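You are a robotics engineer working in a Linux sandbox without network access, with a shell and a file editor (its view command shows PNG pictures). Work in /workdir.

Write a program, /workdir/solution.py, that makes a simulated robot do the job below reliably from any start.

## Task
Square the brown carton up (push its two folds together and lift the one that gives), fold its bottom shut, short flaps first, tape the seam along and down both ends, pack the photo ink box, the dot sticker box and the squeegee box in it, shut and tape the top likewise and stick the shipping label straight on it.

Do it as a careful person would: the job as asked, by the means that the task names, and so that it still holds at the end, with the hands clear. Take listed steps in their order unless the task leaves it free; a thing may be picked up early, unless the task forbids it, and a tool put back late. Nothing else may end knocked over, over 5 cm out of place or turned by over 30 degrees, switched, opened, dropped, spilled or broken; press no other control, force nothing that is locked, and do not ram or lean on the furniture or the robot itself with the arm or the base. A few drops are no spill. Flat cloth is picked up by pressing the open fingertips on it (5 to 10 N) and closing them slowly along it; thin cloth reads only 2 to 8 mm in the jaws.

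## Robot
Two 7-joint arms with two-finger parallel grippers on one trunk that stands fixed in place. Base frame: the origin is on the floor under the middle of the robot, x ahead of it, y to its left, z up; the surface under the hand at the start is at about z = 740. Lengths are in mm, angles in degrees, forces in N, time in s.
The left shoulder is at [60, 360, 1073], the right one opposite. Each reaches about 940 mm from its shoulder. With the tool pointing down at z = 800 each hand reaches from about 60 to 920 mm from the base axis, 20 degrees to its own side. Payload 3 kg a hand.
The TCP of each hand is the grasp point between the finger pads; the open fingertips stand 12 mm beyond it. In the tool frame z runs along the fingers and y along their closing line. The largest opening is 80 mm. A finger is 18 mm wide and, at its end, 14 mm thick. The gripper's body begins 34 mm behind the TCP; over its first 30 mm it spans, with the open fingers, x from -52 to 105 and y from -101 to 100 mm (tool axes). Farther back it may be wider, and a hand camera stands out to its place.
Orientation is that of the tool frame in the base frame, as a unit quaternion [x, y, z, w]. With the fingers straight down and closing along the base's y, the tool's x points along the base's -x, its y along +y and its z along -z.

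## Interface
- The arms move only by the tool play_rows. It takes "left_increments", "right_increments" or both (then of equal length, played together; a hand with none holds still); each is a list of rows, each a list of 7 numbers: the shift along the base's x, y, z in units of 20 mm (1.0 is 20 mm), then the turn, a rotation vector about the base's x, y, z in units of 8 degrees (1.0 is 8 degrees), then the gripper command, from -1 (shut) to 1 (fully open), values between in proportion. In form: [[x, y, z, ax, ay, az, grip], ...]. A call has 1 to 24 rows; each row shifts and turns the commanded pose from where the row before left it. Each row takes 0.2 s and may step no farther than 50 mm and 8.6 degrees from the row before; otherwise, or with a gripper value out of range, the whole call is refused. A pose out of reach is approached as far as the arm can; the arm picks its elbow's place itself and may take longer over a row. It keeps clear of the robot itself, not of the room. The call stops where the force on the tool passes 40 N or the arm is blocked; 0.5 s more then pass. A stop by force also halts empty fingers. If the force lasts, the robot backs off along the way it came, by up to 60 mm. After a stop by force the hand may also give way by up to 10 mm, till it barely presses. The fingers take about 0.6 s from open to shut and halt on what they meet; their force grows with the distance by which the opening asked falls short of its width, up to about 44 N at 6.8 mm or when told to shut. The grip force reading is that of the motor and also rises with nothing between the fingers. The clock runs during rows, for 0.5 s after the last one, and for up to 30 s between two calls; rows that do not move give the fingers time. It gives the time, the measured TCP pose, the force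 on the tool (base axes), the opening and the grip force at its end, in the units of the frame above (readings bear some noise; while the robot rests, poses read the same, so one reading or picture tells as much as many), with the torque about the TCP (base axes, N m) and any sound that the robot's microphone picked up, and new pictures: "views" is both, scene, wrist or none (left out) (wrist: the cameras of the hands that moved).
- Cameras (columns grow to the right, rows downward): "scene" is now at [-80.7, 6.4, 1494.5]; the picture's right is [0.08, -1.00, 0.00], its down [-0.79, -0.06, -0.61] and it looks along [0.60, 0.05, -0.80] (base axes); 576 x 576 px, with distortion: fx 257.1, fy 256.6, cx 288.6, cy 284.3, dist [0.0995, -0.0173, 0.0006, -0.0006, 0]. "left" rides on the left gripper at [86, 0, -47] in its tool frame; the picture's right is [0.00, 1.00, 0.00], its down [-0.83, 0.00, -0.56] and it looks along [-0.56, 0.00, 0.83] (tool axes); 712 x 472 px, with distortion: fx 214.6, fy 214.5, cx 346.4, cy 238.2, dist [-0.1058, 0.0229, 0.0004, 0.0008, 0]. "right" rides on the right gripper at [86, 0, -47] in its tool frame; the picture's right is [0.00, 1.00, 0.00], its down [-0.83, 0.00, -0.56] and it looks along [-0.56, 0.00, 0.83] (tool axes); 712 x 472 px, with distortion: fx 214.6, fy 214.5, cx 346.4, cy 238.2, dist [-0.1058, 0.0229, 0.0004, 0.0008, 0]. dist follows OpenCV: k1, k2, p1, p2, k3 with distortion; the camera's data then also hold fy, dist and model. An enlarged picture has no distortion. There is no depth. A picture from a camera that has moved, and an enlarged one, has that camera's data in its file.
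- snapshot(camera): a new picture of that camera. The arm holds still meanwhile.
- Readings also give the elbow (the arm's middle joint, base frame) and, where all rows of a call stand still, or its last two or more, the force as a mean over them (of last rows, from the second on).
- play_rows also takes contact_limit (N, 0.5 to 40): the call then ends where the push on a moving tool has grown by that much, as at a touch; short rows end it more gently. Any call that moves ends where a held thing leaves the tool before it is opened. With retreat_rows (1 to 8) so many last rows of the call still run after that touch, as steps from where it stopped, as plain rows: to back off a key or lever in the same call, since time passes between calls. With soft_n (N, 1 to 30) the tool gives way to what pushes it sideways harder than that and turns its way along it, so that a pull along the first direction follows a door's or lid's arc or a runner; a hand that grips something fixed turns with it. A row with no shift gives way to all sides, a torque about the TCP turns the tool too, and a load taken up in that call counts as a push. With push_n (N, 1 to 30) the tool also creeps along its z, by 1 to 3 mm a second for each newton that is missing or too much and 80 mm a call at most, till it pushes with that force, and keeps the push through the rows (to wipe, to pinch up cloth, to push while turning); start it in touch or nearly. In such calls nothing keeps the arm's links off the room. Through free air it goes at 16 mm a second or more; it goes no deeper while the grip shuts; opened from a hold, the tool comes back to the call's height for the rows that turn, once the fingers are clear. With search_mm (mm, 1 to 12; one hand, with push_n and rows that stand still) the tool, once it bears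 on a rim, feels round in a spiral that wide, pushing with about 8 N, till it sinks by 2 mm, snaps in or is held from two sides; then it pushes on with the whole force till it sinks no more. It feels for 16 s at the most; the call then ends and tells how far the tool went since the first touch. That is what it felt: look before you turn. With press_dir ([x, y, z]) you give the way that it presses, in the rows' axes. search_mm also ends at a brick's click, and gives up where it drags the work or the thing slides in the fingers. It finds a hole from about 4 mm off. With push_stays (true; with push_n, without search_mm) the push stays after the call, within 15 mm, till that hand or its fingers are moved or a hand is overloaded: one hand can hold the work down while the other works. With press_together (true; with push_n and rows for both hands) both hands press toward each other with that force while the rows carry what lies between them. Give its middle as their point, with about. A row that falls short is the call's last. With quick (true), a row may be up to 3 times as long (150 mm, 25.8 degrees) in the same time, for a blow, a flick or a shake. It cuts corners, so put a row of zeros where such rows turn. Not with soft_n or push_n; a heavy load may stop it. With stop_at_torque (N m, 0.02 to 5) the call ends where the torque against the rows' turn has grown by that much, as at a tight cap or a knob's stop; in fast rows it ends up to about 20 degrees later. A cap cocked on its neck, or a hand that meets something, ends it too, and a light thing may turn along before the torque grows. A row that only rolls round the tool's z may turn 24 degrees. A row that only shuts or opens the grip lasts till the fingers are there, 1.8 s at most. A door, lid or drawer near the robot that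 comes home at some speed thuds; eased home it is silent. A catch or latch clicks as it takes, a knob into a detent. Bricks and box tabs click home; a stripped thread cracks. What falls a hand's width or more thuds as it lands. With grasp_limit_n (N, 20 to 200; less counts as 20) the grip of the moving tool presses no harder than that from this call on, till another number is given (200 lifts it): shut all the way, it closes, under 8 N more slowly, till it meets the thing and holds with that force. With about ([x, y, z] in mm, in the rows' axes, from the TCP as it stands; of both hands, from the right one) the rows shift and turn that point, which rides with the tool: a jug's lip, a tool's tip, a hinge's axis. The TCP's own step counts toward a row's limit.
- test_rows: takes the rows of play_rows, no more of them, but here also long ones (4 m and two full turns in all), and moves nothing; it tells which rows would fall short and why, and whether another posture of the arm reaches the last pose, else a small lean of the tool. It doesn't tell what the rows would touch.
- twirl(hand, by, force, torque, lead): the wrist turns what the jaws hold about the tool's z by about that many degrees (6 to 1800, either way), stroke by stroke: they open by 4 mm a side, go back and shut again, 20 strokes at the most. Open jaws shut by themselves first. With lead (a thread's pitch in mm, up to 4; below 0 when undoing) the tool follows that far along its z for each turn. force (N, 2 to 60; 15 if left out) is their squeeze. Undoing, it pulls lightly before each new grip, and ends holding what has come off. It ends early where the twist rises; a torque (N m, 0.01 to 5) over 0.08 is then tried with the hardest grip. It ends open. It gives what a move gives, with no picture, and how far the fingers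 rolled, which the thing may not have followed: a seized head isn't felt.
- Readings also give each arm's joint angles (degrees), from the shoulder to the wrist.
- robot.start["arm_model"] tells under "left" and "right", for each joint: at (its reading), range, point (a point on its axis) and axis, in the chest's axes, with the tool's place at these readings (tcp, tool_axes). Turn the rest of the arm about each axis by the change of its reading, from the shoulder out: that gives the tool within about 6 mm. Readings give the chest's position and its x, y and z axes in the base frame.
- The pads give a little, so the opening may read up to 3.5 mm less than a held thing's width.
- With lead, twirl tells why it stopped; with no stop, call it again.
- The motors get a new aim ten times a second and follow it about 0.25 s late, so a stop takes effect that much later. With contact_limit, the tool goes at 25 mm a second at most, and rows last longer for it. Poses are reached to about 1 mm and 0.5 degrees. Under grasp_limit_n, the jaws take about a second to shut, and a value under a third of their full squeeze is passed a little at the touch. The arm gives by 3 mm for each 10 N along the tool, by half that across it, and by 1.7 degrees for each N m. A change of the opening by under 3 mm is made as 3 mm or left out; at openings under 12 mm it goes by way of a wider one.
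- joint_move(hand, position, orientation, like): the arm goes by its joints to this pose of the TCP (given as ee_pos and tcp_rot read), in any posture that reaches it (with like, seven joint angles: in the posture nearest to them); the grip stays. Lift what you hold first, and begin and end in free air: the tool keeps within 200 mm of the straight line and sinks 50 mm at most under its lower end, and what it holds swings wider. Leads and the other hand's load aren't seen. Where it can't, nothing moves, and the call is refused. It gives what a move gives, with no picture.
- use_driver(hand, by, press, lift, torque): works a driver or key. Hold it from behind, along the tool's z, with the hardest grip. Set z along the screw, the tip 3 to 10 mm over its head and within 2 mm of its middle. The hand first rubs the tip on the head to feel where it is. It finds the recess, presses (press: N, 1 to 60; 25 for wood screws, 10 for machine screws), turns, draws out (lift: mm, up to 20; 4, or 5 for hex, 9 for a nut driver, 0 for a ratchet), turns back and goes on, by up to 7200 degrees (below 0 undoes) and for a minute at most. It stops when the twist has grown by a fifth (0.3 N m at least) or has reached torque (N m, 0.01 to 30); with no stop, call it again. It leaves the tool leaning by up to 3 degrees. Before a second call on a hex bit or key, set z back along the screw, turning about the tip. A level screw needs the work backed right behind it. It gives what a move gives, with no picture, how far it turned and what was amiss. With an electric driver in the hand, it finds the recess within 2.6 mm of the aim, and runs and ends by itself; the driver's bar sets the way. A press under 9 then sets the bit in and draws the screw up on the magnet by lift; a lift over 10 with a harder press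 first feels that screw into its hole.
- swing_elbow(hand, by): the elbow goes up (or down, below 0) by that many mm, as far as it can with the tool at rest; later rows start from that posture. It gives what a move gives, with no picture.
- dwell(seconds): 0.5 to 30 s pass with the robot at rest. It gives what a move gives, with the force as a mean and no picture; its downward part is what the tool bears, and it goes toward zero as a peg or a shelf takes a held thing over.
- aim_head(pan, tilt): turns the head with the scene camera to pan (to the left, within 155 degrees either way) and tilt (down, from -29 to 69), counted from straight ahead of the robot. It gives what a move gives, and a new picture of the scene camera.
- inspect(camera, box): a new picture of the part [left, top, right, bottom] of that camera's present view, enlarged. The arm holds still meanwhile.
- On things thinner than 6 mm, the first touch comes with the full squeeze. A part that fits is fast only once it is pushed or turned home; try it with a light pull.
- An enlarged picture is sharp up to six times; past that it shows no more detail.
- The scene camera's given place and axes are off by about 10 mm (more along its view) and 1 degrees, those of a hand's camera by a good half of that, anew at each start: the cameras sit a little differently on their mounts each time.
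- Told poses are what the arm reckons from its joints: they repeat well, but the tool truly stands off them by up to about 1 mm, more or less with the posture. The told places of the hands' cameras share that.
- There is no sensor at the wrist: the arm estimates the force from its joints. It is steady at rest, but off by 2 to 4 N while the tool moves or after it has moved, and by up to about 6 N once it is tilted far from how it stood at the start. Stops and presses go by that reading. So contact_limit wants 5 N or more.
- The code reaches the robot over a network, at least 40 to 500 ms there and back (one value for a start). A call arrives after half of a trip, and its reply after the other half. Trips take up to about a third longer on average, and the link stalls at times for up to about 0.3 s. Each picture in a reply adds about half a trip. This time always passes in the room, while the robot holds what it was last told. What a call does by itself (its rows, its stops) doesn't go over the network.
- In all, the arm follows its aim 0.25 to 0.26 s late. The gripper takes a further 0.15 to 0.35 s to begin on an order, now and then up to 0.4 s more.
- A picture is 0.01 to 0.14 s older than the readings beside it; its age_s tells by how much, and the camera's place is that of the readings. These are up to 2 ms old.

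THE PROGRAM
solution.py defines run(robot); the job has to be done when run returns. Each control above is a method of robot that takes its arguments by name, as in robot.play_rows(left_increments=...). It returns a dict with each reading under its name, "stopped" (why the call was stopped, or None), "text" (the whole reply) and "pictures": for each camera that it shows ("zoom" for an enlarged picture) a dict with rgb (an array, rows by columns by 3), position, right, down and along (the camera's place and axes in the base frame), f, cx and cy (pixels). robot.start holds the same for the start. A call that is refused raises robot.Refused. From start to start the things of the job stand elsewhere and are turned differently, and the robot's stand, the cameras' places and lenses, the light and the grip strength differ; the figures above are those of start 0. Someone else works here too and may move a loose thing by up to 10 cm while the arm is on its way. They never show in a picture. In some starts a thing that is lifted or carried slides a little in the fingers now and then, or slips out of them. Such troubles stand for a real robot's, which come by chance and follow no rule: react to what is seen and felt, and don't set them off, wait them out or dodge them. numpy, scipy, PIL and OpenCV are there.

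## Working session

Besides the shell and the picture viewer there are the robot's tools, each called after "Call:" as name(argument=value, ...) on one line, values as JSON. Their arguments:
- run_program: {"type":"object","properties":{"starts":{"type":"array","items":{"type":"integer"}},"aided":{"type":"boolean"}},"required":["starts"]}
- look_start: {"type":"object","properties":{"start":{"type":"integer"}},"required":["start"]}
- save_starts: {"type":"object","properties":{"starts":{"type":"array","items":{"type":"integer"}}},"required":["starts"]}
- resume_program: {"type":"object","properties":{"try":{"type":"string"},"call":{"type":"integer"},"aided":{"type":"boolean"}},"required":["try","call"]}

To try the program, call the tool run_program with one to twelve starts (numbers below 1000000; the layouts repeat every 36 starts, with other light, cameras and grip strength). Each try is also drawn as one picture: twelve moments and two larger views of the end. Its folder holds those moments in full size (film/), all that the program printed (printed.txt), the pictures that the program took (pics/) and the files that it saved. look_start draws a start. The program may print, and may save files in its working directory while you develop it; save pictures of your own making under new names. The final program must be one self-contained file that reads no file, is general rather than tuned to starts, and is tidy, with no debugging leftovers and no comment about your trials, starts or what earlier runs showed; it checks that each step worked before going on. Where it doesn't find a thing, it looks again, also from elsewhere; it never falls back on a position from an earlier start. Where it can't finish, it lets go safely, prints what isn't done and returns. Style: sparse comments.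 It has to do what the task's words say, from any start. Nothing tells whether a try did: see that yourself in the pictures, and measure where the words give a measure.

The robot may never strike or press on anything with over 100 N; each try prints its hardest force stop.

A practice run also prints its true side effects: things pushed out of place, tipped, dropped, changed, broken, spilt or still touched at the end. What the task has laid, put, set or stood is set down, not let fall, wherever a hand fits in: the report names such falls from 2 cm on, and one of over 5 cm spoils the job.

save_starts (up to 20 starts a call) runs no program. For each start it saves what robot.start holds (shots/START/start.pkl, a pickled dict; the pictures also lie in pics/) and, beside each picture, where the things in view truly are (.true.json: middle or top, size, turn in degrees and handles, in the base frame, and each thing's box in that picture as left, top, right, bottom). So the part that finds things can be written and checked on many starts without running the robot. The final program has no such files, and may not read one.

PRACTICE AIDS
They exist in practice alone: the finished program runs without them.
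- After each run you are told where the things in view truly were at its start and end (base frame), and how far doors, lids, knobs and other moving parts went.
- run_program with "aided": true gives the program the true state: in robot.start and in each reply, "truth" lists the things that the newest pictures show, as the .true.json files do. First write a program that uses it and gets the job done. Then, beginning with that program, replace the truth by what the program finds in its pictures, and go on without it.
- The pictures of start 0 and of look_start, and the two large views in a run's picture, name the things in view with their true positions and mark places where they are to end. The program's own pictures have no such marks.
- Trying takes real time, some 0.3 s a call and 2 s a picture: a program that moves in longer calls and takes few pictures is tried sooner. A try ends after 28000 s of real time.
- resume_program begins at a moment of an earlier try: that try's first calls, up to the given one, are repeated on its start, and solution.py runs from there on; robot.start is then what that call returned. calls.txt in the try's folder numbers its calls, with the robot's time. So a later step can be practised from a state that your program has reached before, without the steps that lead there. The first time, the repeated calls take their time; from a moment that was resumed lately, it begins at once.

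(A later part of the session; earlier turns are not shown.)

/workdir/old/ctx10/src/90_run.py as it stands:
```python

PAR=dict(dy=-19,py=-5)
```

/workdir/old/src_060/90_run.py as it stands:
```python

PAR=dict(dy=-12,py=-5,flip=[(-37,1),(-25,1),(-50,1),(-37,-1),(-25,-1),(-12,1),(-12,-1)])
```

```bash
cd /workdir && cat src/10_arm.py && cat dev/build.py
```

```text
class Arm:
    """Kinematics of one arm for many postures at once, with balls for its bulk."""
    RADII=vec(*[60]*8,35,35,60,60,46,46,46,26,26,26,26,20,20,26,26,50,25)
    BENDS=np.vstack([np.zeros(7),np.random.default_rng(0).uniform(-1,1,(40,7))*(60,50,60,30,60,50,30)])
    CORES=np.r_[RADII[:-4],12,12,RADII[-2:]]
    EMPTY=np.array([(0,0,-150)]*2)
    def __init__(self,model,chest,side):
        self.side=side; self.zero=np.array(model['at']); self.low,self.high=(np.array(model['range'])+(5.0,-5.0)).T
        self.points=np.array(model['point'])+chest; self.axes=np.array([unit(a) for a in model['axis']])
        self.tcp=np.array(model['tcp'])+chest; self.tool=Rotation.from_matrix(np.array(model['tool_axes']).T).as_matrix()
        self.load=Arm.EMPTY
        self.cross=[np.cross(np.eye(3),a) for a in self.axes]
        self.seeds=self.low+(self.high-self.low)*np.random.default_rng(0).uniform(0.12,0.88,(90,7))
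    def forward(self,q):
        n=len(q); R=np.tile(np.eye(3),(n,1,1)); t=np.zeros((n,3)); points,axes=np.empty((2,n,7,3))
        angle=(q-self.zero)[:,:,None,None]; s,c=sin(angle),1-cos(angle)
        for i,K in enumerate(self.cross):
            points[:,i]=R@self.points[i]+t; axes[:,i]=R@self.axes[i]
            R=R+R@(s[:,i]*K+c[:,i]*(K@K)); t=points[:,i]-R@self.points[i]
        return R@self.tcp+t,R@self.tool,points,axes
    def solve(self,pose,q,rounds):
        """Least joint motion toward a pose; a joint at its end stays there."""
        for k in range(rounds+1):
            state=p,R,points,axes=self.forward(q)
            miss=np.hstack([(pose[0]-p)/1000,Rotation.from_matrix(pose[1]@R.transpose(0,2,1)).as_rotvec()])
            if k==rounds: return q,norm(miss*[1000,1000,1000,300,300,300]),state
            J=np.concatenate([np.cross(axes,p[:,None]-points)/1000,axes],2)
            for _ in range(2):
                change=(J@np.linalg.solve(J.transpose(0,2,1)@J+1e-5*np.eye(6),miss[...,None]))[...,0]
                stuck=np.where(change>0,q>=self.high,q<=self.low); J[stuck]=0
                if not stuck.any(): break
            q=np.clip(q+np.degrees(change*np.minimum(1,0.4/(abs(change).max(1,keepdims=True)+1e-9))),self.low,self.high)
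    def postures(self,pose,q):
        kept=[]; seeds=np.vstack([q,self.seeds])
        for rounds in (22,8):
            found,miss,_=self.solve(pose,seeds,rounds)
            for x in found[(miss<2)&(abs(found[:,[0,2]]).max(1)<140)]:
                if not kept or abs(x-kept).max(1).min()>7: kept.append(x)
            if not kept: break
            seeds=np.repeat(kept,3,0); seeds+=np.random.default_rng(0).normal(0,16,seeds.shape)
        return np.array(kept).reshape(-1,7)
    def balls(self,state):
        p,R,P,W=state; W=W*np.where(np.arange(7)%2,1,-self.side)[:,None]
        C=[P[:,2]-k*W[:,2] for k in (220,150,80)]+[P[:,3]+k*W[:,3] for k in (-60,0,60)]+[P[:,4]-k*W[:,4] for k in (300,220)]
        C+=[P[:,4]-k*W[:,4]-75*W[:,5] for k in (150,80)]+[P[:,5]+k*W[:,5] for k in (-70,10)]+[P[:,6]-k*W[:,6] for k in (160,95,30)]
        C+=[p+R@vec(0,y,-70) for y in (-75,-25,25,75)]+[p+R@vec(90,0,-68),p+R@vec(-35,0,-68),p+R@vec(0,28,-12),p+R@vec(0,-28,-12)]+[p+R@x for x in self.load]
        return np.stack(C,1)
    def comfort(self,q,state):
        """Degrees left to the joint limits; less where the shoulder is wound up, the arm stretched or the elbow near the table or the head's post."""
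        elbow=state[2][:,3]; stretch=norm(state[2][:,5]-state[2][:,1]); limits=4+np.minimum(q-self.low,self.high-q).min(1)
        return np.min([limits,8+(135-abs(q[:,[0,2]]).max(1))/2,720-stretch,q[:,3]-20,(elbow[:,2]-930)/5,(norm(elbow[:,:2]-(-110,0))-160)/3],0)
    def spare(self,pose):
        """How much farther the wrist could reach."""
        way=pose[0]-210*pose[1][:,2]-self.points[1]; axial=way@pose[1][:,2]
        return 720-np.hypot(axial,np.sqrt(way@way-axial**2)-88)
    def follow(self,poses,q):
        score=np.full(len(q),30.0); trace=[]
        for pose in poses:
            was=q; q,miss,state=self.solve(pose,q,3); trace.append(self.balls(state))
            score=np.min([score,self.comfort(q,state),np.where(miss>3,-50,99),(50-abs(q-was).max(1))/2],0)
        return q,score,np.stack(trace,1)

def apart(a,b):
    """Score for the gap between two arms' ball traces."""
    a,b,radii=a[...,:-4,:],b[...,:-4,:],Arm.RADII[:-4]
    square=(a*a).sum(-1)[...,None]+(b*b).sum(-1)[...,None,:]-2*a@np.swapaxes(b,-1,-2)
    return ((np.sqrt(abs(square))-radii[:,None]-radii).min((-3,-2,-1))-10)/1.5

def dense(steps,held):
    """Closely spaced poses of both hands along steps, each a dict of poses by hand."""
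    path={h:[steps[0].get(h,held[h])] for h in HANDS}
    for step in steps[1:]:
        glides={h:Glide(path[h][-1],step.get(h,path[h][-1])) for h in HANDS}
        n=int(max(g.steps(40,10) for g in glides.values()))+1
        for h,g in glides.items(): path[h]+=[g.at(k/n) for k in range(1,n+1)]
    return path

class Way:
    """One arm's way to the start of a path: a glide or joint moves, and the postures these end in."""
    def __init__(self,glide,postures,cost,score,transit):
        self.glide,self.postures,self.cost,self.score,self.transit=glide,postures,cost,score,transit
        self.trace=self.end=None

class Plan:
    def __init__(self,score,value,rise,entry,ways,order):
        self.score,self.value,self.rise,self.entry,self.ways,self.order=score,value,rise,entry,ways,order
        self.elbow_room=apart(ways['left'].trace,ways['right'].trace)

class Bot:
    """Moves the two arms by absolute poses (place, axes, opening)."""
    def __init__(self,robot):
        self.robot=robot; self.last=start=robot.start
        self.arm={h:Arm(start['arm_model'][h],np.array(start['chest position']),SIDE[h]) for h in HANDS}
        self.aim={h:self.pose(h) for h in HANDS}
        self.room=[]
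    def pose(self,h): return np.array(self.last[h+'_ee_pos']),Rotation.from_quat(self.last[h+'_tcp_rot']).as_matrix(),self.width(h)
    def width(self,h): return self.last[h+'_grip_width']
    def force(self,h): return np.array(self.last[h+'_wrist_force'])
    def squeeze(self,left): return (self.force('left')-self.force('right'))@left/2
    def joints(self,h): return np.array(self.last[h+'_joint angles'])
    def balls(self,h): return self.arm[h].balls(self.arm[h].forward(self.joints(h)[None]))[0]

    def play(self,steps,**options):
        """One row for each step. Returns whether a touch, where one is asked for, ended the move."""
        rows={h:[] for h in steps[0]}
        for step in steps:
            for h,(p,R,opening) in step.items():
                twist=Rotation.from_matrix(R@self.aim[h][1].T).as_rotvec(degrees=True)
                rows[h].append(np.r_[(p-self.aim[h][0])/20,twist/8,np.clip(opening/40-1,-1,1)].tolist()); self.aim[h]=p,R,opening
        for i in range(0,len(steps),24):
            try:
                self.last=self.robot.play_rows(**{h+'_increments':rows[h][i:i+24] for h in rows},**options)
                fault=self.last['stopped'] or next((str(v) for k,v in self.last.items() if 'out of reach' in k),None)
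                touched='contact_limit' in options and bool(self.last['stopped']) and 'left the tool' not in fault
            except self.robot.Refused as refusal: fault,touched=str(refusal),False
            if fault:
                for h in rows: self.aim[h]=self.pose(h)[:2]+self.aim[h][2:]
                if touched: return True
                raise Trouble(fault)
        return False
    def sweep(self,glides,step=45,swing=8.4,hold=0,**options):
        need=max(g.steps(step,swing) for g in glides.values()); n=1 if need*step<=6 else 3
        while np.diff(np.r_[0,ease(n)]).max()*need>1: n+=1
        return self.play([{h:g.at(k) for h,g in glides.items()} for k in np.r_[ease(n),np.ones(hold)]],**options)
    def go(self,poses,**options): return self.sweep({h:Glide(self.aim[h],pose) for h,pose in poses.items()},**options)
    def settle(self,poses,**options):
        """The same, and later moves make up for what the unloaded arms fell short by."""
        self.go(poses,hold=1,**options)
        for h in poses: self.aim[h]=self.pose(h)[:2]+self.aim[h][2:]
    def grip(self,h,opening,**options): self.go({h:shifted(self.aim[h],0,opening)},hold=2,**options)

    def raised(self,h,pose,ceiling):
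        lowest=np.r_[hand_points(pose)[:,2],pose[0][2]+self.arm[h].load@pose[1][2]-Arm.RADII[-2:]].min()
        if lowest>=ceiling: return pose
        pose=shifted(pose,Z*(ceiling-lowest)); inward=unit((self.arm[h].points[1]-pose[0])*(1,1,0))
        return shifted(pose,inward*max(0,25-self.arm[h].spare(pose))*1.2)
    def free(self,trace):
        """Score for the gap between ball traces and the room."""
        gap=(trace[...,:15,2]-Arm.RADII[:15]-TABLE).min((-2,-1))
        for box in self.room: gap=np.minimum(gap,(box.distance(trace)-Arm.CORES).min((-2,-1)))
        return gap/1.5
    def passable(self,trace,ceiling,slack):
        dip=(trace[...,2]-Arm.RADII)[...,6:].min((-2,-1))-ceiling
        return np.minimum(self.free(trace)+slack,40+dip)
    def ways(self,h,rise,entry,ceiling):
        arm=self.arm[h]; q=self.joints(h)[None]
        if entry is None: return [Way(None,q,0,30,self.balls(h)[None].repeat(11,0))]
        up=Glide(self.aim[h],rise); q=arm.follow([up.at(k) for k in np.linspace(0,1,6)],q)[0]; out=[]
        slack=max(0,20-arm.comfort(q,arm.forward(q))[0]); fade=np.linspace(1,0,11)
        for long_way in (False,True):
            glide=Glide(rise,entry,long_way); n=10*(int(glide.steps(40,10)/10)+1)
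            if abs(glide.roll)<300:
                end,score,trace=arm.follow([glide.at(k/n) for k in range(n+1)],q); trace=trace[0,::n//10]
                out.append(Way(glide,end,long_way,min(score[0]+min(slack,15)*(score[0]>0),self.passable(trace,ceiling,slack)),trace))
        ends=arm.postures(entry,q); stops=np.vstack([ends,arm.postures(rise,q)[::2]])
        for end in ends:
            middle=(q+end)/2
            for vias in (middle,np.vstack([middle+Arm.BENDS,stops])):
                lines=end+(q-end)*fade[:,None]+(vias-middle)[:,None]*(1-abs(2*fade-1))[:,None]; state=arm.forward(lines.reshape(-1,7))
                traces=arm.balls(state).reshape(len(vias),11,-1,3); comfort=arm.comfort(lines.reshape(-1,7),state).reshape(-1,11)
                scores=np.minimum((comfort+slack*fade).min(1),self.passable(traces,ceiling,slack))
                wander=norm(state[0].reshape(-1,11,1,3)-np.linspace(rise[0],entry[0],11)).min(2).max(1)
                costs=2+np.maximum(wander-100,0)/25+norm(vias-q)/80+norm(vias-end)/80; i=(np.minimum(scores,18)-costs).argmax()
                if scores[i]>min(comfort[0,-1],15)-2 and wander[i]<130: break
            out.append(Way(None,lines[i,[5,10] if i else [10]],costs[i],scores[i],traces[i]))
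        return out
    def options(self,h,ways,poses):
        ends,scores,traces=self.arm[h].follow(poses,np.array([way.postures[-1] for way in ways]))
        for way,end,score,trace in zip(ways,ends,np.minimum(scores,self.free(traces)),traces):
            way.end,way.score,way.trace=end,min(way.score,score),trace
        return ways
    def best_trace(self,h,poses):
        """Score and ball trace of the arm's best posture for a path, from wherever."""
        starts=self.arm[h].postures(poses[0],self.joints(h))
        if not len(starts): return -50,None
        _,scores,traces=self.arm[h].follow(poses,starts); scores=np.minimum(scores,self.free(traces))
        return scores.max(),traces[scores.argmax()]
    def plan(self,steps,ceiling,later=None):
        """Picks postures for the hands in the first step that last through all steps.

        The hands get there above the ceiling. Later steps are those that the left arm
        goes on to without a break, while the right one starts anew."""
        rise={h:self.raised(h,self.aim[h],ceiling) for h in steps[0]}
        entry={h:self.raised(h,steps[0][h],ceiling) for h in steps[0]}
        path=dense([entry]+steps,self.aim)
        ways={h:self.options(h,self.ways(h,rise.get(h),entry.get(h),ceiling),path[h]) for h in HANDS}
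        if later:
            path=dense(later,{h:path[h][-1] for h in HANDS}); right=self.best_trace('right',path['right'])[1]
            _,scores,traces=self.arm['left'].follow(path['left'],np.array([way.end for way in ways['left']]))
            if right is not None: scores=np.minimum(scores,apart(traces,right))
            for way,score in zip(ways['left'],np.minimum(scores,self.free(traces))): way.score=min(way.score,score)
        best=None; shortlist=[sorted(ways[h],key=lambda way:way.cost-min(way.score,20))[:12] for h in HANDS]
        for a,b in itertools.product(*shortlist):
            if best and min(a.score,b.score,20)-a.cost-b.cost<=best.value: continue
            orders=[(min(apart(a.transit,b.transit[:1]),apart(a.transit[-1:],b.transit),20),HANDS),
                    (min(apart(a.transit[:1],b.transit),apart(a.transit,b.transit[-1:]),20),HANDS[::-1])]
            if a.glide and b.glide: orders.insert(0,(min(apart(a.transit,b.transit),20),None))
            passing,order=max(orders,key=lambda o:o[0])
            score=min(a.score,b.score,passing,apart(a.trace,b.trace)); value=score-a.cost-b.cost
            if not best or value>best.value: best=Plan(score,value,rise,entry,dict(left=a,right=b),order)
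        return best
    def enter(self,plan):
        """Takes the hands over the ceiling to above the first step of a plan."""
        if plan is None or plan.score<0: raise Trouble('no posture fits the move')
        if any(norm(plan.rise[h][0]-self.aim[h][0])>1 for h in plan.rise): self.go(plan.rise)
        if plan.order is None: self.sweep({h:plan.ways[h].glide for h in HANDS})
        for h in plan.order or ():
            if plan.ways[h].glide: self.sweep({h:plan.ways[h].glide})
            elif h in plan.entry:
                for posture in plan.ways[h].postures: self.swing(h,posture)
    def swing(self,h,posture,splits=2):
        """A joint move, in parts where the tool would stray far from the straight line or the robot finds no way."""
        q=self.joints(h); p,R=self.arm[h].forward(np.array([q,(q+posture)/2,posture]))[:2]
        whole=not splits or norm(p[1]-(p[0]+p[2])/2)<140
        if whole:
            try: self.last=self.robot.joint_move(hand=h,position=p[2].tolist(),orientation=Rotation.from_matrix(R[2]).as_quat().tolist(),like=posture.tolist())
            except self.robot.Refused as refusal:
                if not splits: raise Trouble(str(refusal)) from None
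                whole=False
        if not whole: self.swing(h,(q+posture)/2,splits-1); self.swing(h,posture,splits-1)
        self.aim[h]=self.pose(h)[:2]+self.aim[h][2:]
        if self.last['stopped']: raise Trouble(self.last['stopped'])
    def best(self,choices,ceiling,good=10):
        """Plans (steps, note) pairs in turn until one is good; returns the best plan and its note."""
        plans=[]
        for steps,note in choices:
            plans.append((self.plan(steps,ceiling),note))
            if plans[-1][0].score>=good: break
        return max(plans,key=lambda x:x[0].score,default=(None,None))
    def spare(self,steps): return min(self.arm[h].spare(pose) for step in steps for h,pose in step.items())
    def approach(self,steps,ceiling,later=None):
        """Takes the hands to above the first step; if that is a tight fit, by way of their places aside."""
        plan=self.plan(steps,ceiling,later); empty={h:ASIDE[h] for h in steps[0] if self.aim[h][2]>0}
        if plan.score<min(6,plan.elbow_room) and empty:
            detour=self.plan([empty],ceiling)
            if detour.score>plan.score: self.enter(detour); plan=self.plan(steps,ceiling,later)
        self.enter(plan)
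    def ready(self,steps,ceiling): self.approach(steps,ceiling); self.go(steps[0])
import sys,glob,py_compile
src=''.join(open(f).read() for f in sorted(glob.glob('/workdir/src/*.py')))+open('/workdir/dev/harness.py').read()+''.join(open('/workdir/dev/'+f).read() for f in sys.argv[2:])
open('/workdir/solution.py','w').write(src+'\ndef run(robot): dev_run(robot,%s)\n'%(sys.argv[1] if len(sys.argv)>1 else ''))
py_compile.compile('/workdir/solution.py',doraise=True); print('built')
```

```bash
cd /workdir && cat src/40_job.py src/90_run.py
```

```text
class Job:
    """The steps of the job, and what is known of the table and the things on it."""
    def __init__(self,robot):
        self.bot=Bot(robot); self.eye=Eye(self.bot)
        self.corner=self.along=self.back=self.carton=self.goal=self.gun=self.gun_home=self.gun_rest=self.grip=self.held=None
        self.views=[]; self.blocks={}; self.packed={}; self.troubles=0; self.taped=set()
    def place(self,along,back): return self.corner+self.along*along+self.back*back
    def area(self,step): return np.array([self.place(along,back) for along in range(20,980,step) for back in range(0,490,step)])
    def outward(self,spot): return bearing(spot-self.bot.arm['left'].points[1])
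    def find_table(self,view):
        """Finds the table, and with it the wall and the leaflets that stand before the wall."""
        self.corner,yaw=table_corner(view); self.along,self.back=heading(yaw),heading(yaw+90)
        slope=self.back*sin(20)+Z*cos(20); face=np.cross(self.along,slope)
        self.bot.room=[Box(self.place(0,900)+Z*600,np.column_stack([self.along,self.back,Z]),(2000,200,900)),
                       Box(self.place(850,485)+slope*140-face*100,np.column_stack([self.along,slope,face]),(700,140,100))]
    @property
    def ceiling(self): return max(self.carton.ceiling,TABLE+LABEL_HEIGHT+50) if self.carton else TABLE+210
    def others(self,but=None): return [box for thing in (*self.blocks.values(),self.gun) if thing is not but for box in thing.boxes()]
    def choose(self,wish,carton_at,steps_of,overhang=15,turns=(0,),passing=()):
        """The carton nearest to a wished place that the hands can work on, clear of everything else and of passing hands."""
        best=None; things=self.others()
        shifts=sorted(itertools.product(range(-120,46,15),range(-60,46,15),turns),key=lambda s:norm(vec(*s)*(1,1,3)))
        for shift in shifts:
            value=-norm(vec(*shift)*(1,1,3))/15
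            if best and value<=best[0]: break
            k=carton_at(self.place(*np.add(wish,shift[:2]))); k.yaw+=shift[2]; steps=steps_of(k); foot=k.outline()
            value+=min(0,self.bot.spare(steps)-25)+min(0,((foot-self.corner)@self.back).min()+overhang)
            if best and value<=best[0]: continue
            low=[pose for step in steps for pose in step.values() if pose[0][2]<TABLE+200]
            gap=min(room(foot,things),clearance(low,things),clearance(passing,k.plates()))
            value+=min(0,gap-12)*0.7
            if not best or value>best[0]: best=value,k
        return best[1]
    def taping_place(self,stance,flaps=(0,0,0,0)):
        def steps(k):
            work=long_steps(k)+tape_steps(k,Gun.GRIP)
            if stance=='upright': return work+[clamp_hands(k.middle+Z*70,k.yaw,180,-46,-30)]
            return work+[pinch_hands(k.like(skew=a)) for a in (90,133)]+[short_hands(k,-25,58),clamp_hands(k.middle+Z*100,k.yaw,0,46,-20)]
        return self.choose((340,165),lambda spot:Carton(spot,self.outward(spot)-19,stance,90,flaps),steps)
    def packing_place(self):
        def steps(k): return [flare_hands(k,long,a) for long in (0,1) for a in (-8,90,118)]+[short_hands(k,-98,20),clamp_hands(k.middle+Z*85,k.yaw,180,-36,-20)]
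        return self.choose((410,120),lambda spot:Carton(spot,self.outward(spot)-5,'upright',90),steps,turns=(0,-8))

    def tour(self):
        """Views of the work area: first with the hands aside, then from each hand's camera in two places."""
        bot,eye=self.bot,self.eye; bot.ready([ASIDE],self.ceiling)
        yield [eye.zoom(self.place(300,220),400),eye.zoom(self.place(720,240),280)]+[eye.snapshot(h) for h in HANDS]
        for h,along,angles in (('left',200,(-80,-60,-100)),('left',300,(5,-15,25)),('right',330,(95,75,115)),('right',480,(10,30,-10))):
            distance=max(330,self.ceiling-TABLE+80)
            poses=(camera_hand(self.place(along,back),heading(angle),20,distance) for back in (170,230,110) for angle in angles)
            plan,pose=bot.best((([{**ASIDE,h:pose}],pose) for pose in poses),self.ceiling)
            if plan.score>3:
                bot.enter(plan); bot.go({h:pose})
                yield [eye.snapshot(h)]
    def survey(self):
        """Finds the table and the things, and from them how the cameras sit."""
        self.carton=None; self.find_table(self.eye.head); views=sum(self.tour(),[]); area=self.area(12)
        match=self.eye.calibrate(scan(Carton(self.corner,0),views[:1],area,bearing(self.along)+np.arange(-90,90,6)),views)
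        expect(match.sure,'the carton is not in view'); things=[match.thing]
        for thing in [Block(name,self.corner,0) for name in ITEMS]+[Feeder('label feeder',self.corner,0),Gun(self.corner,0)]:
            match=search(thing,views,area,np.arange(0,thing.PERIOD,12))
            expect(match.sure,f'the {thing.name} is not in view'); things.append(match.thing)
        fit(things,views,(5,3,3),self.eye.mounts); self.find_table(views[0])
        self.carton,*blocks,self.gun=things; self.blocks={block.name:block for block in blocks}
    def seek(self,shapes,views):
        """The thing in whichever of these shapes it is now, anywhere on the table; None if the views don't tell."""
        match=max((refine(shape,views,12) for shape in shapes),key=lambda match:match.value)
        if not match.sure or match.belied>4:
            match=max([match]+[search(shape,views,self.area(12),shape.yaw+shape.PERIOD*np.linspace(-0.5,0.5,31)) for shape in shapes],key=lambda match:match.value)
        return match.thing if match.sure else None
    def stays(self,thing):
        """Looks at a thing, and tells whether it is about where it was. Where the arms hide it, nothing changes."""
        was=thing.like(); self.views=self.eye.views(thing); match=locate(thing,self.views)
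        expect(not match.wrong,f'the {thing.name} is not where it should be')
        if match.sure: vars(thing).update(vars(match.thing))
        return thing.near(was)
    look=stays
    def hover(self,thing,steps_of,later_of=lambda:None):
        """Brings the hands to the first step of their work on a thing, looking on the way; anew if it has moved meanwhile."""
        for _ in range(4):
            self.bot.approach(steps_of(),self.ceiling,later_of())
            if self.stays(thing):
                self.bot.go(steps_of()[0])
                if thing is self.carton and thing.skew>10 or self.stays(thing): return
        raise Trouble(f'the {thing.name} does not stay in its place')
    def close_in(self,step):
        expect(not self.bot.go(step,step=15,contact_limit=12),'something is in the way of the fingers')

    def stroke(self,thing,touches,shift):
        """Sets shut fingertips on one of these points, on or beside a thing, and moves them level by a shift."""
        bot=self.bot; fixed=self.others(thing)+self.carton.plates()+bot.room; was=thing.like(); found=[]
        for h,point,twist,tilt in itertools.product(HANDS,touches,(0,-25,25,-50,50),(15,30,42,50)):
            R=lean(heading(bearing(point-bot.arm[h].points[1])+twist),tilt,False)
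            poses=[tip(point+shift*x+Z*z,R) for x,z in ((0,50),(0,5),(0,-3),(1,-3),(1,50))]; steps=[{h:pose} for pose in poses]
            reach=bot.spare(steps); gap=clearance(poses,fixed) if reach>3 else 0
            if gap>3: found.append((min(reach,25)+min(gap,20)-tilt/5-norm(point-touches[0])/5,steps))
        found.sort(key=lambda x:-x[0])
        plan,steps=bot.best((([{**ASIDE,**steps[0]}]+steps[1:],steps) for _,steps in found[:16]),self.ceiling,5)
        expect(plan,f'the {thing.name} is out of reach')
        bot.enter(plan); expect(self.stays(thing),f'the {thing.name} has moved')
        steps=[{h:shifted(pose,thing.middle-was.middle) for h,pose in step.items()} for step in steps]
        bot.go(steps[0]); bot.settle(steps[1],step=15); bot.go(steps[2],step=4); bot.go(steps[3],step=10); bot.go(steps[4],step=20)
    def tow(self,thing,touches,target,far):
        """Presses on top of a thing that the hands can't get round, and draws it toward a place."""
        fixed=self.others(thing)+self.carton.plates()+self.bot.room; way=target-on_table(touches[0]); points=thing.outline()
        shifts=[heading(bearing(way)+angle)*min(far,norm(way))*x for angle in range(-80,81,20) for x in (1,0.7,0.45)]
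        shift=next((s for s in sorted(shifts,key=lambda s:-s@way) if room(points+s,fixed)>8 and room(points+s/2,fixed)>0),None)
        expect(shift is not None,f'the {thing.name} is hemmed in')
        self.stroke(thing,touches,shift); thing.middle=thing.middle+shift; self.look(thing)

    def drag(self):
        """Draws the flat carton to a clear place."""
        k=self.carton; bot=self.bot
        def steps(c): return [fold_hands(c,2,-12)]+[fold_hands(c,a) for a in (40,55,70,80,92)]+[fold_hands(c,30,0,30,True)]
        goal=self.goal=self.choose((360,130),lambda spot:Carton(spot,bearing(self.along)),steps,50,(0,-6,-12))
        if k.near(goal): return
        self.hover(k,lambda:[drag_hands(k,50),drag_hands(k,20),drag_hands(goal,20)])
        bot.go(drag_hands(k,20),step=8); bot.go(drag_hands(goal,20),step=15,swing=3); bot.go(drag_hands(goal,90))
        k.middle,k.yaw=goal.middle,goal.yaw; self.look(k)
        expect(k.near(goal,25,8),'the flat carton did not come along')

    def open_up(self):
        """Pushes the two folds together and lifts the right one, at first by little so that it gives before the whole carton tilts."""
        k=self.carton; bot=self.bot; self.goal=k.like(middle=k.middle-k.left*80,skew=41); z=(0,0.8,-0.6,1.4)[self.troubles%4]
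        self.hover(k,lambda:[fold_hands(k,2,-12,25)]+[fold_hands(k,a) for a in (2,40,70,92)]+[fold_hands(k,30,0,30,True)])
        bot.settle(fold_hands(k,2,-12,4),step=10); bot.go(fold_hands(k,2,-4,z),step=4); slack=bot.squeeze(k.left); bot.go(fold_hands(k,2,4,z),step=3)
        lift=[fold_hands(k,a,s,z) for a,s in zip((2,3,4,5,6,6,6,6,6,6,6,6),(4,4,4,5,5,6,7,8,9,10,10,10))]
        lift+=[fold_hands(k,a) for a in (7,8,9,10.5,12,14,16,18,20,22.5,25,28,31,33,33)]
        bot.play(lift)
        if bot.squeeze(k.left)-slack>15:
            bot.play(lift[::-1]); bot.go(fold_hands(k,2,-12,1),step=6); raise Trouble('the fold did not give')
        bot.play([fold_hands(k,a) for a in 33+59*ease(15)])
        bot.play(right_only(fold_hands(k,a,0,lag=True)['right'] for a in 92-62*ease(10)))
        bot.go(dict(left=(bot.aim['left'][0]+k.left*40+Z*120,lean(-k.left,10),50),right=shifted(bot.aim['right'],Z*30-k.left*3)))
        k.middle,k.skew=k.middle-k.left*80,41; self.look(k)
        expect(k.skew>25,'the carton stayed flat')

    def stand(self):
        """Takes the carton by its upper bottom flap and stands it bottom up."""
        k=self.carton; bot=self.bot
        goal=self.goal=self.choose((375,150),lambda spot:k.like(middle=spot,stance='inverted',skew=k.skew+6),lambda c:[pinch_hands(c),pinch_hands(c,34,55,55)],0)
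        def path():
            rise=150*sin(k.skew)+7; grasp=k.middle-k.left*75*cos(k.skew)-k.far*102+Z*rise,frame(k.far,k.left),60
            hang=goal.middle+goal.far*(rise/2+6)+Z*228,spin(goal.yaw-k.yaw)@turn(k.left,90)@grasp[1],0
            return right_only([shifted(grasp,Z*10-k.far*70),grasp,shifted(grasp,Z*120,0),shifted(hang,Z*44),hang])
        self.hover(k,lambda:[dict(path()[0],left=ASIDE['left'])]+path()[1:]); steps=path()
        bot.go(steps[1],step=20); bot.grip('right',0)
        expect(0.8<bot.width('right')<8,'the flap is not in the fingers')
        bot.go(steps[2],step=30); bot.go(steps[3]); bot.go(steps[4],step=12,contact_limit=12)
        bot.grip('right',50); bot.go(dict(right=shifted(bot.aim['right'],Z*90)))
        self.carton=goal; self.look(goal)

    def square(self):
        """Pinches both long flaps, carries the carton to the taping place and shears it past square, so that it springs back square."""
        k=self.carton; bot=self.bot; goal=self.goal=self.taping_place('inverted')
        def sheared(skew,*args): return pinch_hands(goal.like(skew=skew),*args)
        def partway(x): return k.like(middle=k.middle+(goal.middle-k.middle)*x,yaw=k.yaw+(goal.yaw-k.yaw)*x,skew=k.skew+(92-k.skew)*x)
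        self.hover(k,lambda:[pinch_hands(k,34,55,55),pinch_hands(k),sheared(92),sheared(135),sheared(92,40,60,100)])
        bot.go(pinch_hands(k,34,0,55),step=25); bot.go(pinch_hands(k,12,0,55)); bot.go(pinch_hands(k,12),step=10); bot.go(pinch_hands(k),hold=1)
        expect(all(0.8<bot.width(h)<8 for h in HANDS),'a flap is not in the fingers')
        bot.play([pinch_hands(partway(x),0,4*min(1,4*x,4-4*x)) for x in ease(14)])
        bot.play([sheared(a) for a in 92+43*ease(9)]); bot.play([sheared(a) for a in 135-43*ease(9)])
        bot.go(sheared(92,40)); bot.go(sheared(92,40,60,100))
        self.carton=goal; self.look(goal)
        expect(abs(goal.skew-90)<7,'the carton is not square')

    def fold_short(self):
        """Folds both short flaps at once and past flat, so that they stay low."""
        k=self.carton; bot=self.bot
        arc=[(-25,58),(-16,58),(-4,56),(8,52),(20,45),(30,35),(36,22),(38,8),(36,-4),(32,-13),(28,-19),(25,-22)]
        if k.flaps[:2].min()<-8: arc=[(-98,20),(-86,20),(-76,30),(-61,44),(-43,53)]+arc
        back=[(25,-15),(25,0),(25,20),(20,50),(10,90),(0,110)]
        self.hover(k,lambda:[short_hands(k,*p) for p in arc[::3]+back[-1:]])
        bot.play([short_hands(k,*p) for p in arc[1:]]); bot.play([short_hands(k,*p) for p in back])
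        k.flaps[:2]=65; self.look(k)
        expect(k.flaps[:2].min()>40,'a short flap still stands')

    def fold_long(self):
        """The right hand holds the short flaps flush for the far flap, then folds the near one. The left ends holding both."""
        k=self.carton; bot=self.bot; far,near=long_arc(k.flaps[2]),long_arc(k.flaps[3])
        self.hover(k,lambda:long_steps(k),lambda:tape_steps(k,Gun.GRIP))
        if k.flaps[2:].max()<20: bot.go(dict(right=hold_hand(k,-21)),step=25)
        bot.play([dict(left=far_hand(k,*p)) for p in far[1:]])
        bot.go(dict(left=far_hand(k,38,-6),right=hold_hand(k,100)))
        bot.go(dict(right=near_hand(k,near[0][0]+5,95))); k.flaps[:3]=90; self.look(k)
        bot.go(dict(right=near_hand(k,*near[0])))
        bot.play(right_only(near_hand(k,*p) for p in near[1:]+[(38,-3)]))
        k.flaps[3]=90; self.look(k)
        bot.go(dict(left=shifted(far_hand(k,38,33),0,70))); bot.go(dict(left=straddle_hand(k,33))); bot.go(dict(left=straddle_hand(k,-6)),step=15)
        bot.go(dict(right=shifted(near_hand(k,60,150),-k.left*80))); self.look(k)
        expect(k.flaps[2:].min()>75,'a long flap is not down')

    def square_up(self):
        if self.carton.stance=='lying':
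            if self.carton.skew<10: self.drag(); self.tidy()
            if self.carton.skew<25: self.open_up()
            self.stand()
        if abs(self.carton.skew-90)>=7: self.square()
    def seal(self):
        k=self.carton
        if k.flaps[:2].min()<40: self.fold_short()
        goal=self.taping_place(k.stance,k.flaps)
        if not k.near(goal,20,5): self.slide(goal)
        self.fold_long(); self.take_gun(); self.tape(); self.taped.add(k.stance); self.park_gun()
    def shut(self):
        if self.carton.stance not in self.taped: self.seal()
        self.check_tape()
    def turn_over(self):
        if self.carton.stance=='inverted': self.flip()
    def fill(self,name):
        if name in self.packed: return
        if self.carton.flaps.max()>=-45: self.flare()
        self.pack(name)

    def let_go(self):
        """Puts back what the hands carry, opens them and draws them out of the work."""
        bot=self.bot
        with contextlib.suppress(Trouble):
            if self.grip and bot.width('right')>15: bot.go(dict(right=shifted(bot.aim['right'],Z*20)),step=10); self.park_gun()
        with contextlib.suppress(Trouble):
            if self.held and bot.width(self.held[0])>15: bot.ready([dict([self.held[:1]+(shifted(self.held[1],Z*60),)])],self.ceiling); self.set_down(*self.held)
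        holding=[h for h in HANDS if bot.aim[h][2]==0 and bot.width(h)>0.8]
        with contextlib.suppress(Trouble):
            if holding: bot.go({h:shifted(bot.aim[h],Z*(TABLE+30-bot.aim[h][0][2])) for h in holding},contact_limit=7)
        with contextlib.suppress(Trouble):
            if holding: bot.go({h:shifted(bot.aim[h],0,min(80,bot.width(h)+30)) for h in holding},hold=2)
        self.hold_gun(None); self.held=None
        for h in HANDS:
            p,R,_=pose=bot.aim[h]; out=Z*(10+60*max(R[2,2],0))-60*R[:,2]
            with contextlib.suppress(Trouble): bot.go({h:shifted(pose,out*(p[2]<self.ceiling))},step=15,grasp_limit_n=200)
    def find_again(self):
        lost={thing.name:thing.faces() for thing in [*self.blocks.values(),self.gun]}; views=[]
        lost[Carton.name]=[self.carton]+[self.goal]*(self.goal not in (None,self.carton))
        things={thing.name:thing for thing in [*self.blocks.values(),self.gun,self.carton]}
        for more in self.tour():
            views+=more
            for name,shapes in list(lost.items()):
                found=self.seek(shapes,views)
                if found: vars(things[name]).update(vars(found)); del lost[name]
            if not lost: return
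        for name in set(lost)&set(ITEMS):
            if self.shows_inside(name,views): del lost[name],self.blocks[name]; self.packed[name]=0
        expect(not lost,'not in view: '+', '.join(lost))
    def recover(self):
        self.let_go()
        if self.carton: self.find_again()
        if self.gun_rest: self.restore_gun()
    def steps(self):
        steps=[('find the things',self.survey),('square the carton up',self.square_up),('shut and tape the bottom',self.shut),('turn the carton over',self.turn_over)]
        steps+=[(f'pack the {name}',functools.partial(self.fill,name)) for name in ITEMS]
        return steps+[('shut and tape the top',self.shut),('stick the label on',self.label),('put the tape gun back',self.return_gun)]
    def work(self):
        """Takes the steps in turn, each a few times if need be, and returns those that are left undone."""
        steps=self.steps()
        while steps and self.troubles<5:
            try:
                if self.troubles: self.recover()
                steps[0][1](); del steps[0]; self.troubles=0
            except Trouble as trouble:
                print(f'Trying to {steps[0][0]}: {trouble}'); self.troubles+=1
        return [name for name,_ in steps]

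def run(robot):
    job=Job(robot); undone=job.work()
    if undone: job.let_go()
    with contextlib.suppress(Trouble): job.bot.ready([ASIDE],job.ceiling)
    print('Not done: '+'; '.join(undone) if undone else 'The carton is packed, taped and labelled.')
```

```bash
cd /workdir && cat src/50_tape.py && sed -n '/^class Gun/,$p' src/20_things.py && grep -n -A8 'def lay_gun_poses' src/30_poses.py && cat src/00_base.py
```

```text
    def gun_holds(self,*guns):
        """Paths for sliding the gun by the end of its handle through these places, the roomiest first."""
        found=[]
        for along,tilt,roll in itertools.product((-30,-42),(25,35,45),(0,-8,-15,-22)):
            how=along,tilt,False,roll,-roll/3; holds=[gun.grasp(*how) for gun in guns]; spare=self.bot.spare(right_only(holds))
            if spare>6 and hand_points(holds[0])[:,2].min()>TABLE+5: found.append((min(spare,25)+roll/2+along/4,how))
        return [how for _,how in sorted(found,reverse=True)]
    def move_gun(self,goal):
        gun=self.gun; bot=self.bot; holds=self.gun_holds(gun,goal); expect(holds,'the tape gun is out of reach')
        def path():
            a,b=gun.grasp(*holds[0]),goal.grasp(*holds[0])
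            return right_only([shifted(a,-60*a[1][:,2]),a,shifted(b,0,0),shifted(b,-60*b[1][:,2])])
        self.hover(gun,path); steps=path(); self.gun_home=self.gun_home or gun.like()
        self.close_in(steps[1]); bot.grip('right',0); expect(bot.width('right')>15,'the handle is not in the fingers')
        bot.go(steps[2],step=12); bot.grip('right',60); bot.go(steps[3])
        gun.middle,gun.yaw=goal.middle,goal.yaw; self.look(gun)
    def take_gun(self):
        bot=self.bot; gun=self.gun; self.look(gun)
        if bot.arm['right'].spare(gun.grasp())<12:
            nearer=(gun.like(middle=gun.middle-(self.along*0.5+self.back*0.87)*pull) for pull in range(10,400,10))
            self.move_gun(next(g for g in nearer if bot.arm['right'].spare(g.grasp())>25))
        def path():
            grasp=gun.grasp(); back=heading(gun.yaw)
            return right_only([shifted(grasp,Z*60-back*15),shifted(grasp,Z*30),grasp,shifted(grasp,Z*30,0),shifted(grasp,Z*280-back*120,0)])
        self.hover(gun,path); steps=path(); self.gun_home,self.gun_rest=self.gun_home or gun.like(),gun.like()
        bot.go(steps[1]); self.close_in(steps[2]); bot.grip('right',0)
        expect(19<bot.width('right')<26,'the handle is not in the fingers')
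        self.hold_gun(Gun.GRIP); bot.go(steps[3],step=4); bot.go(steps[4],step=30)
    def hold_gun(self,grip):
        self.grip=grip
        self.bot.arm['right'].load=(np.array([Gun.ROLL,Gun.ROLLER])-grip[0])@grip[1] if grip else Arm.EMPTY
    def look_at_grip(self):
        held=HeldGun(self.bot.pose('right'),self.grip); views=self.eye.views(held,40)
        match=max((refine(held,views,reach) for reach in (12,30)),key=lambda match:match.value)
        expect(not match.wrong,'the tape gun has turned in the fingers')
        if match.sure: self.hold_gun(match.thing.grip)
    def roll(self,*keys):
        """Rolls through keys of (run, pitch, press, pry, drag)."""
        poses=[]
        for a,b in zip(keys,keys[1:]):
            n=int(max(abs(b[0]-a[0])/(3.5 if 108<abs(a[0]+b[0])/2<129 else 9),abs(b[1]-a[1])/5))+1
            poses+=[roller_hand(self.carton,self.grip,*(vec(*a)+(vec(*b)-a)*i/n)) for i in range(1,n+1)]
        self.bot.play(right_only(poses))
    def carry_gun(self,*places,**options):
        for where in places: self.bot.go(dict(right=gun_hand(self.carton,self.grip,*where)),**options)
    def lay_strip(self):
        """One strip: up the right end, along the seam and down the left end, where it is torn off."""
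        bot=self.bot; k=self.carton; pry=np.interp(bot.last['right_grip_force'],(22,36),(5,0))
        self.carry_gun((-150,20,92)); self.carry_gun((-135,-55,92),hold=2); hanging,shut=bot.force('right')[2],bot.width('right')
        self.roll((-181,92,-6,0,0),(-180,92,0,0,0),(-179.5,92,3,0,0),(-179,92,6,0,0),(-179,92,6,0.4*pry,1),(-179,92,6,0.8*pry,2),(-128.5,92,6,1.1*pry,2))
        self.roll((-128.5,92,6,1.1*pry),(-118,87,6-pry,pry),(-108.5,80,9-3*pry,0.7*pry),(-104,80,12-3*pry,0.4*pry),(-100,80,15,0.3*pry))
        for _ in range(6):
            stalled=bot.width('right')>shut+0.6; lack=-12 if stalled else min(12,15-(bot.force('right')[2]-hanging))
            if abs(lack)<3: break
            self.grip=self.grip[0]+vec(0.3*lack,0,0),self.grip[1]; bot.go(dict(right=roller_hand(k,self.grip,-100,80,15,0.3*pry)),hold=2)
        expect(abs(lack)<8,'the roller does not bear on the seam')
        self.roll((-100,80,15,0.3*pry),(-40,80,15,0))
        bot.go(dict(left=straddle_hand(k,25))); bot.go(dict(left=beside_hand(k,20))); bot.go(dict(left=beside_hand(k,-8)),step=8)
        self.roll((-40,80,15),(60,79,15),(100,77,14),(108.5,76,11))
        corner=[(119,9,75),(124,9,73),(130,11,68),(135,13,60),(137,11,52),(137,8,44),(137,5,36),(136,1,29),(133,-2,24),(128,-3,24),(124,-3,24),(120,-3,24),(117,-3,24),(115,-3,24,-0.5*pry)]
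        bot.play(right_only(gun_hand(k,self.grip,*where) for where in corner))
        self.roll((134,24,8,-0.6*pry),(143,24,8,-0.9*pry),(180,24,8,-1.1*pry))
        self.carry_gun((140,-45,32),(195,-10,55),(170,70,75),swing=6)
    def tape(self):
        """Lays the strip and, however that ends, takes both hands off the carton."""
        bot=self.bot; k=self.carton
        bot.ready(tape_steps(k,self.grip),self.ceiling); self.look_at_grip()
        try: self.lay_strip()
        finally:
            roller=HeldGun(bot.aim['right'],self.grip).at(Gun.ROLLER)-k.at(0,0)
            if roller[2]<60: bot.go(dict(right=shifted(bot.aim['right'],Z*(70-roller[2])+k.left*20*np.sign(roller@k.left))),step=20)
            self.carry_gun((0,90,85),swing=6)
            bot.go(dict(left=shifted(bot.aim['left'],Z*33))); bot.go(dict(left=shifted(beside_hand(k,100),k.left*130)))
    def park_gun(self):
        bot=self.bot; axes=spin(self.gun.yaw)
        rest=self.gun.middle+Z*29+axes@self.grip[0],axes@self.grip[1],0; over=shifted(rest,Z*110-axes[:,0]*40)
        bot.ready(right_only([shifted(rest,Z*250-axes[:,0]*120),over,rest]),self.ceiling)
        bot.go(dict(right=over)); bot.go(dict(right=shifted(rest,Z*40)),step=25); bot.go(dict(right=rest),step=8,contact_limit=8)
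        bot.grip('right',60); self.hold_gun(None); bot.go(dict(right=shifted(over,0,60)))
    def check_tape(self):
        k=self.carton
        self.bot.ready([both(lambda h:camera_hand(k.at(108*SIDE[h],0,-30),-k.left*SIDE[h],50,230))],self.ceiling)
        self.look(k)
        stretches=[([k.at(along,across) for along in range(first,first+61,10) for across in (-10,10)],Z) for first in (-98,-30,38)]
        stretches+=[([k.at(108.5*end,across,-down) for down in range(8,45,6) for across in (-10,10)],k.left*end) for end in (-1,1)]
        self.taped.remove(k.stance)
        for points,normal in stretches:
            expect(max(shares(self.views,np.array(points),normal,lambda tone:tone[:,0]-tone[:,1]>0.78),default=1)>0.75,'the tape does not cover the seam and both ends')
        self.taped.add(k.stance)
    def return_gun(self):
        gun,home=self.gun,self.gun_home; self.look(gun)
        if gun.near(home,15,8): return
        goals=(home.like(middle=home.middle+(gun.middle-home.middle)*x) for x in np.linspace(0,1,11))
        self.move_gun(next((goal for goal in goals if self.gun_holds(gun,goal)),home))
        expect(gun.near(home,45,25),'the tape gun is not back in its place')
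class Gun(Thing):
    """The tape gun. Its x runs from the middle of the handle toward the roller, and z is up where it lies as it should."""
    name='tape gun'
    ROLLER=vec(235,-33,0)
    ROLL=vec(130,26.6,-0.5)
    GRIP=vec(35,0,0),lean(vec(1,0,0),30)
    END=vec(-38,0,0)
    height,tilt=29,np.eye(3)
    def __init__(self,middle,yaw): self.middle,self.yaw=on_table(middle),yaw
    def pose(self): return self.middle+Z*self.height,spin(self.yaw)@self.tilt
    def at(self,points): return self.pose()[0]+points@self.pose()[1].T
    def faces(self):
        """The gun as it may have come to rest: on either side, or on the edge of its roll."""
        rests=(29,0,0),(23,180,0),(31,-90,21.6)
        return [self.like(height=height,tilt=turn((0,-1,0),pitch)@turn((1,0,0),roll),SPREAD=vec(30,30,10,1.5,1.5,1.5)) for height,roll,pitch in rests]
    def vary(self,by):
        super().vary(by)
        if len(by)>3: self.height,self.tilt=self.height+by[3],Rotation.from_rotvec((by[4],by[5],0),degrees=True).as_matrix()@self.tilt
    def parts(self):
        handle=Box(vec(5.5,0,-0.5),np.eye(3),(64.5,10.2,14.5)).corners(); hub=disc(Gun.ROLL+Z*24*np.sign(self.tilt[2,2]+0.5),36.8,0)
        return [('red',self.at(handle)),('red',self.at(hub)),('tape',self.at(disc(Gun.ROLL,54.3,24)))]
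    def boxes(self):
        parts=(Gun.ROLL,(55,55,29)),((0,0,0),(60,12,17)),((160,-20,0),(90,28,29))
        return [Box(self.at(vec(*middle)),self.pose()[1],half) for middle,half in parts]
    def outline(self): return np.vstack([box.surface() for box in self.boxes()])
    def grasp(self,along=35,tilt=30,camera_low=True,roll=0,up=0):
        axis=heading(self.yaw)
        return self.at(vec(along,0,0))+Z*up,turn(axis,roll)@lean(axis,tilt,camera_low),60

class HeldGun(Gun):
    """The gun in the jaws, where it can slide and turn. The grip is the hand's place and axes in the gun's frame."""
    SPREAD=vec(6,4,4)
    def __init__(self,hand,grip): self.hand,self.grip=hand,grip
    def vary(self,by): self.grip=self.grip[0]+vec(by[0],0,by[1]),turn(vec(0,1,0),by[2])@self.grip[1]
    def pose(self):
        axes=self.hand[1]@self.grip[1].T
        return self.hand[0]-axes@self.grip[0],axes
71:def lay_gun_poses(gun,side):
72-    """The gun hangs by its end; the hand tips it so that it won't stand on its roller, and draws it out flat."""
73-    toward=heading(gun.yaw)
74-    arc=[(250,375,0),(250,345,45),(250,295,45),(200,277,45),(140,247,45),(80,195,45),(35,130,45),(8,60,30),(0,20,30),(0,2,30)]
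75-    return [(gun.at(Gun.END)+toward*x+Z*z,lean(toward,tilt,side),0) for x,z,tilt in arc]
76-
77-def clamp_hands(middle,yaw,turned,tilt,squeeze):
78-    """Both hands' open fingertips on the end walls of a carton that is turned about its seam."""
79-    up=turn(-heading(yaw),turned)@Z
"""Squares up a flat carton, tapes its bottom, packs it, tapes its top and labels it."""
import contextlib
import copy
import functools
import itertools
import cv2
import numpy as np
from scipy.spatial.transform import Rotation

TABLE=740.0
HANDS=('left','right')
OTHER={'left':'right','right':'left'}
SIDE={'left':1,'right':-1}
Z=np.array([0.0,0.0,1.0])

class Trouble(Exception):
    """A step did not go as planned."""

def expect(condition,otherwise):
    if not condition: raise Trouble(otherwise)

def vec(*values): return np.array(values,float)
def norm(v,axis=-1): return np.linalg.norm(v,axis=axis)
def unit(v): return np.asarray(v,float)/norm(v)
def sin(a): return np.sin(np.radians(a))
def cos(a): return np.cos(np.radians(a))
def heading(a): return vec(cos(a),sin(a),0)
def bearing(v): return float(np.degrees(np.arctan2(v[1],v[0])))
def wrap(a,period=360): return (a+period/2)%period-period/2
def squared(a): return a-wrap(a,90)
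def turn(axis,angle): return Rotation.from_rotvec(unit(axis)*np.radians(angle)).as_matrix()
def spin(a): return np.array([[cos(a),-sin(a),0],[sin(a),cos(a),0],[0,0,1]])
def on_table(p): return vec(p[0],p[1],TABLE)

def frame(z,x):
    z=unit(z); x=unit(x-z*np.dot(x,z))
    return np.column_stack([x,np.cross(z,x),z])

def lean(toward,angle,camera_low=True):
    """Fingers down and tipped toward a level direction, closing across it."""
    x=toward*cos(angle)+Z*sin(angle)
    return frame(toward*sin(angle)-Z*cos(angle),-x if camera_low else x)

def tip(point,R,opening=0):
    """The pose whose lowest fingertip corner is level with the point."""
    return point-12*R[:,2]+Z*(9*abs(R[2,0])+(opening/2+14)*abs(R[2,1])),R,opening

def shifted(pose,by,opening=None): return pose[0]+by,pose[1],pose[2] if opening is None else opening

def ease(n):
    k=np.arange(n); speed=np.minimum(1,np.minimum((k+1)/2,(n-k-0.5)/2.5))
    return np.cumsum(speed)/speed.sum()

class Glide:
    """A straight move; the tool's z swings the short way and the tool rolls about it."""
    def __init__(self,a,b,long_way=False):
        self.p,self.R,self.shift,self.opening=a[0],a[1],b[0]-a[0],b[2]
        axis=np.cross(a[1][:,2],b[1][:,2])
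        self.swing=axis/(norm(axis)+1e-12)*np.arctan2(norm(axis),a[1][:,2]@b[1][:,2])
        self.roll=bearing((Rotation.from_rotvec(self.swing).as_matrix()@a[1]).T@b[1][:,0])
        if long_way: self.roll-=360*np.sign(self.roll)
    def at(self,k): return self.p+self.shift*k,Rotation.from_rotvec(self.swing*k).as_matrix()@self.R@spin(self.roll*k),self.opening
    def steps(self,mm,degrees): return max(norm(self.shift)/mm,np.hypot(self.roll,np.degrees(norm(self.swing)))/degrees)

class Box:
    SIGNS=np.array(list(itertools.product((-1,1),repeat=3)))
    def __init__(self,middle,axes,half): self.middle,self.axes,self.half=middle,axes,np.asarray(half,float)
    def corners(self): return self.middle+(Box.SIGNS*self.half)@self.axes.T
    def surface(self): return self.middle+shell(-self.half,self.half,20)@self.axes.T
    def distance(self,points):
        q=abs((points-self.middle)@self.axes)-self.half
        return norm(np.maximum(q,0))+np.minimum(q.max(-1),0)

def room(points,boxes): return min(box.distance(points).min() for box in boxes)

def disc(middle,radius,half): return np.array([middle+radius*heading(a)+Z*z for a in range(0,360,15) for z in (-half,half)])

def shell(low,high,pitch):
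    axes=[np.linspace(a,b,int((b-a)/pitch)+2) for a,b in zip(low,high)]
    points=np.stack(np.meshgrid(*axes),-1).reshape(-1,3)
    return points[((points==low)|(points==high)).any(1)]

FINGER=shell((-9,0,-37),(9,1,12),7)
PALM=np.vstack([shell((-21,-101,-100),(21,101,-35),12),shell((-31,-45,-110),(31,45,-70),15),shell((-52,-15,-85),(-30,15,-48),10),
                shell((75,-14,-85),(105,14,-56),10),shell((21,-6,-80),(75,6,-62),12),
                [44*heading(a)-Z*z for a in range(0,360,20) for z in range(110,230,15)]])

def hand_points(pose):
    finger=FINGER.copy(); finger[:,1]=pose[2]/2+finger[:,1]*np.interp(finger[:,2],[-37,12],[25,14])
    return pose[0]+np.vstack([finger,finger*(1,-1,1),PALM])@pose[1].T

def clearance(poses,boxes):
    points=np.vstack([np.zeros((0,3))]+[hand_points(pose) for pose in poses]); gap=40
    for box in boxes:
        near=points[abs((points-box.middle)@box.axes[:,2])<box.half[2]+gap]
        gap=box.distance(near).min(initial=gap)
    return gap
```

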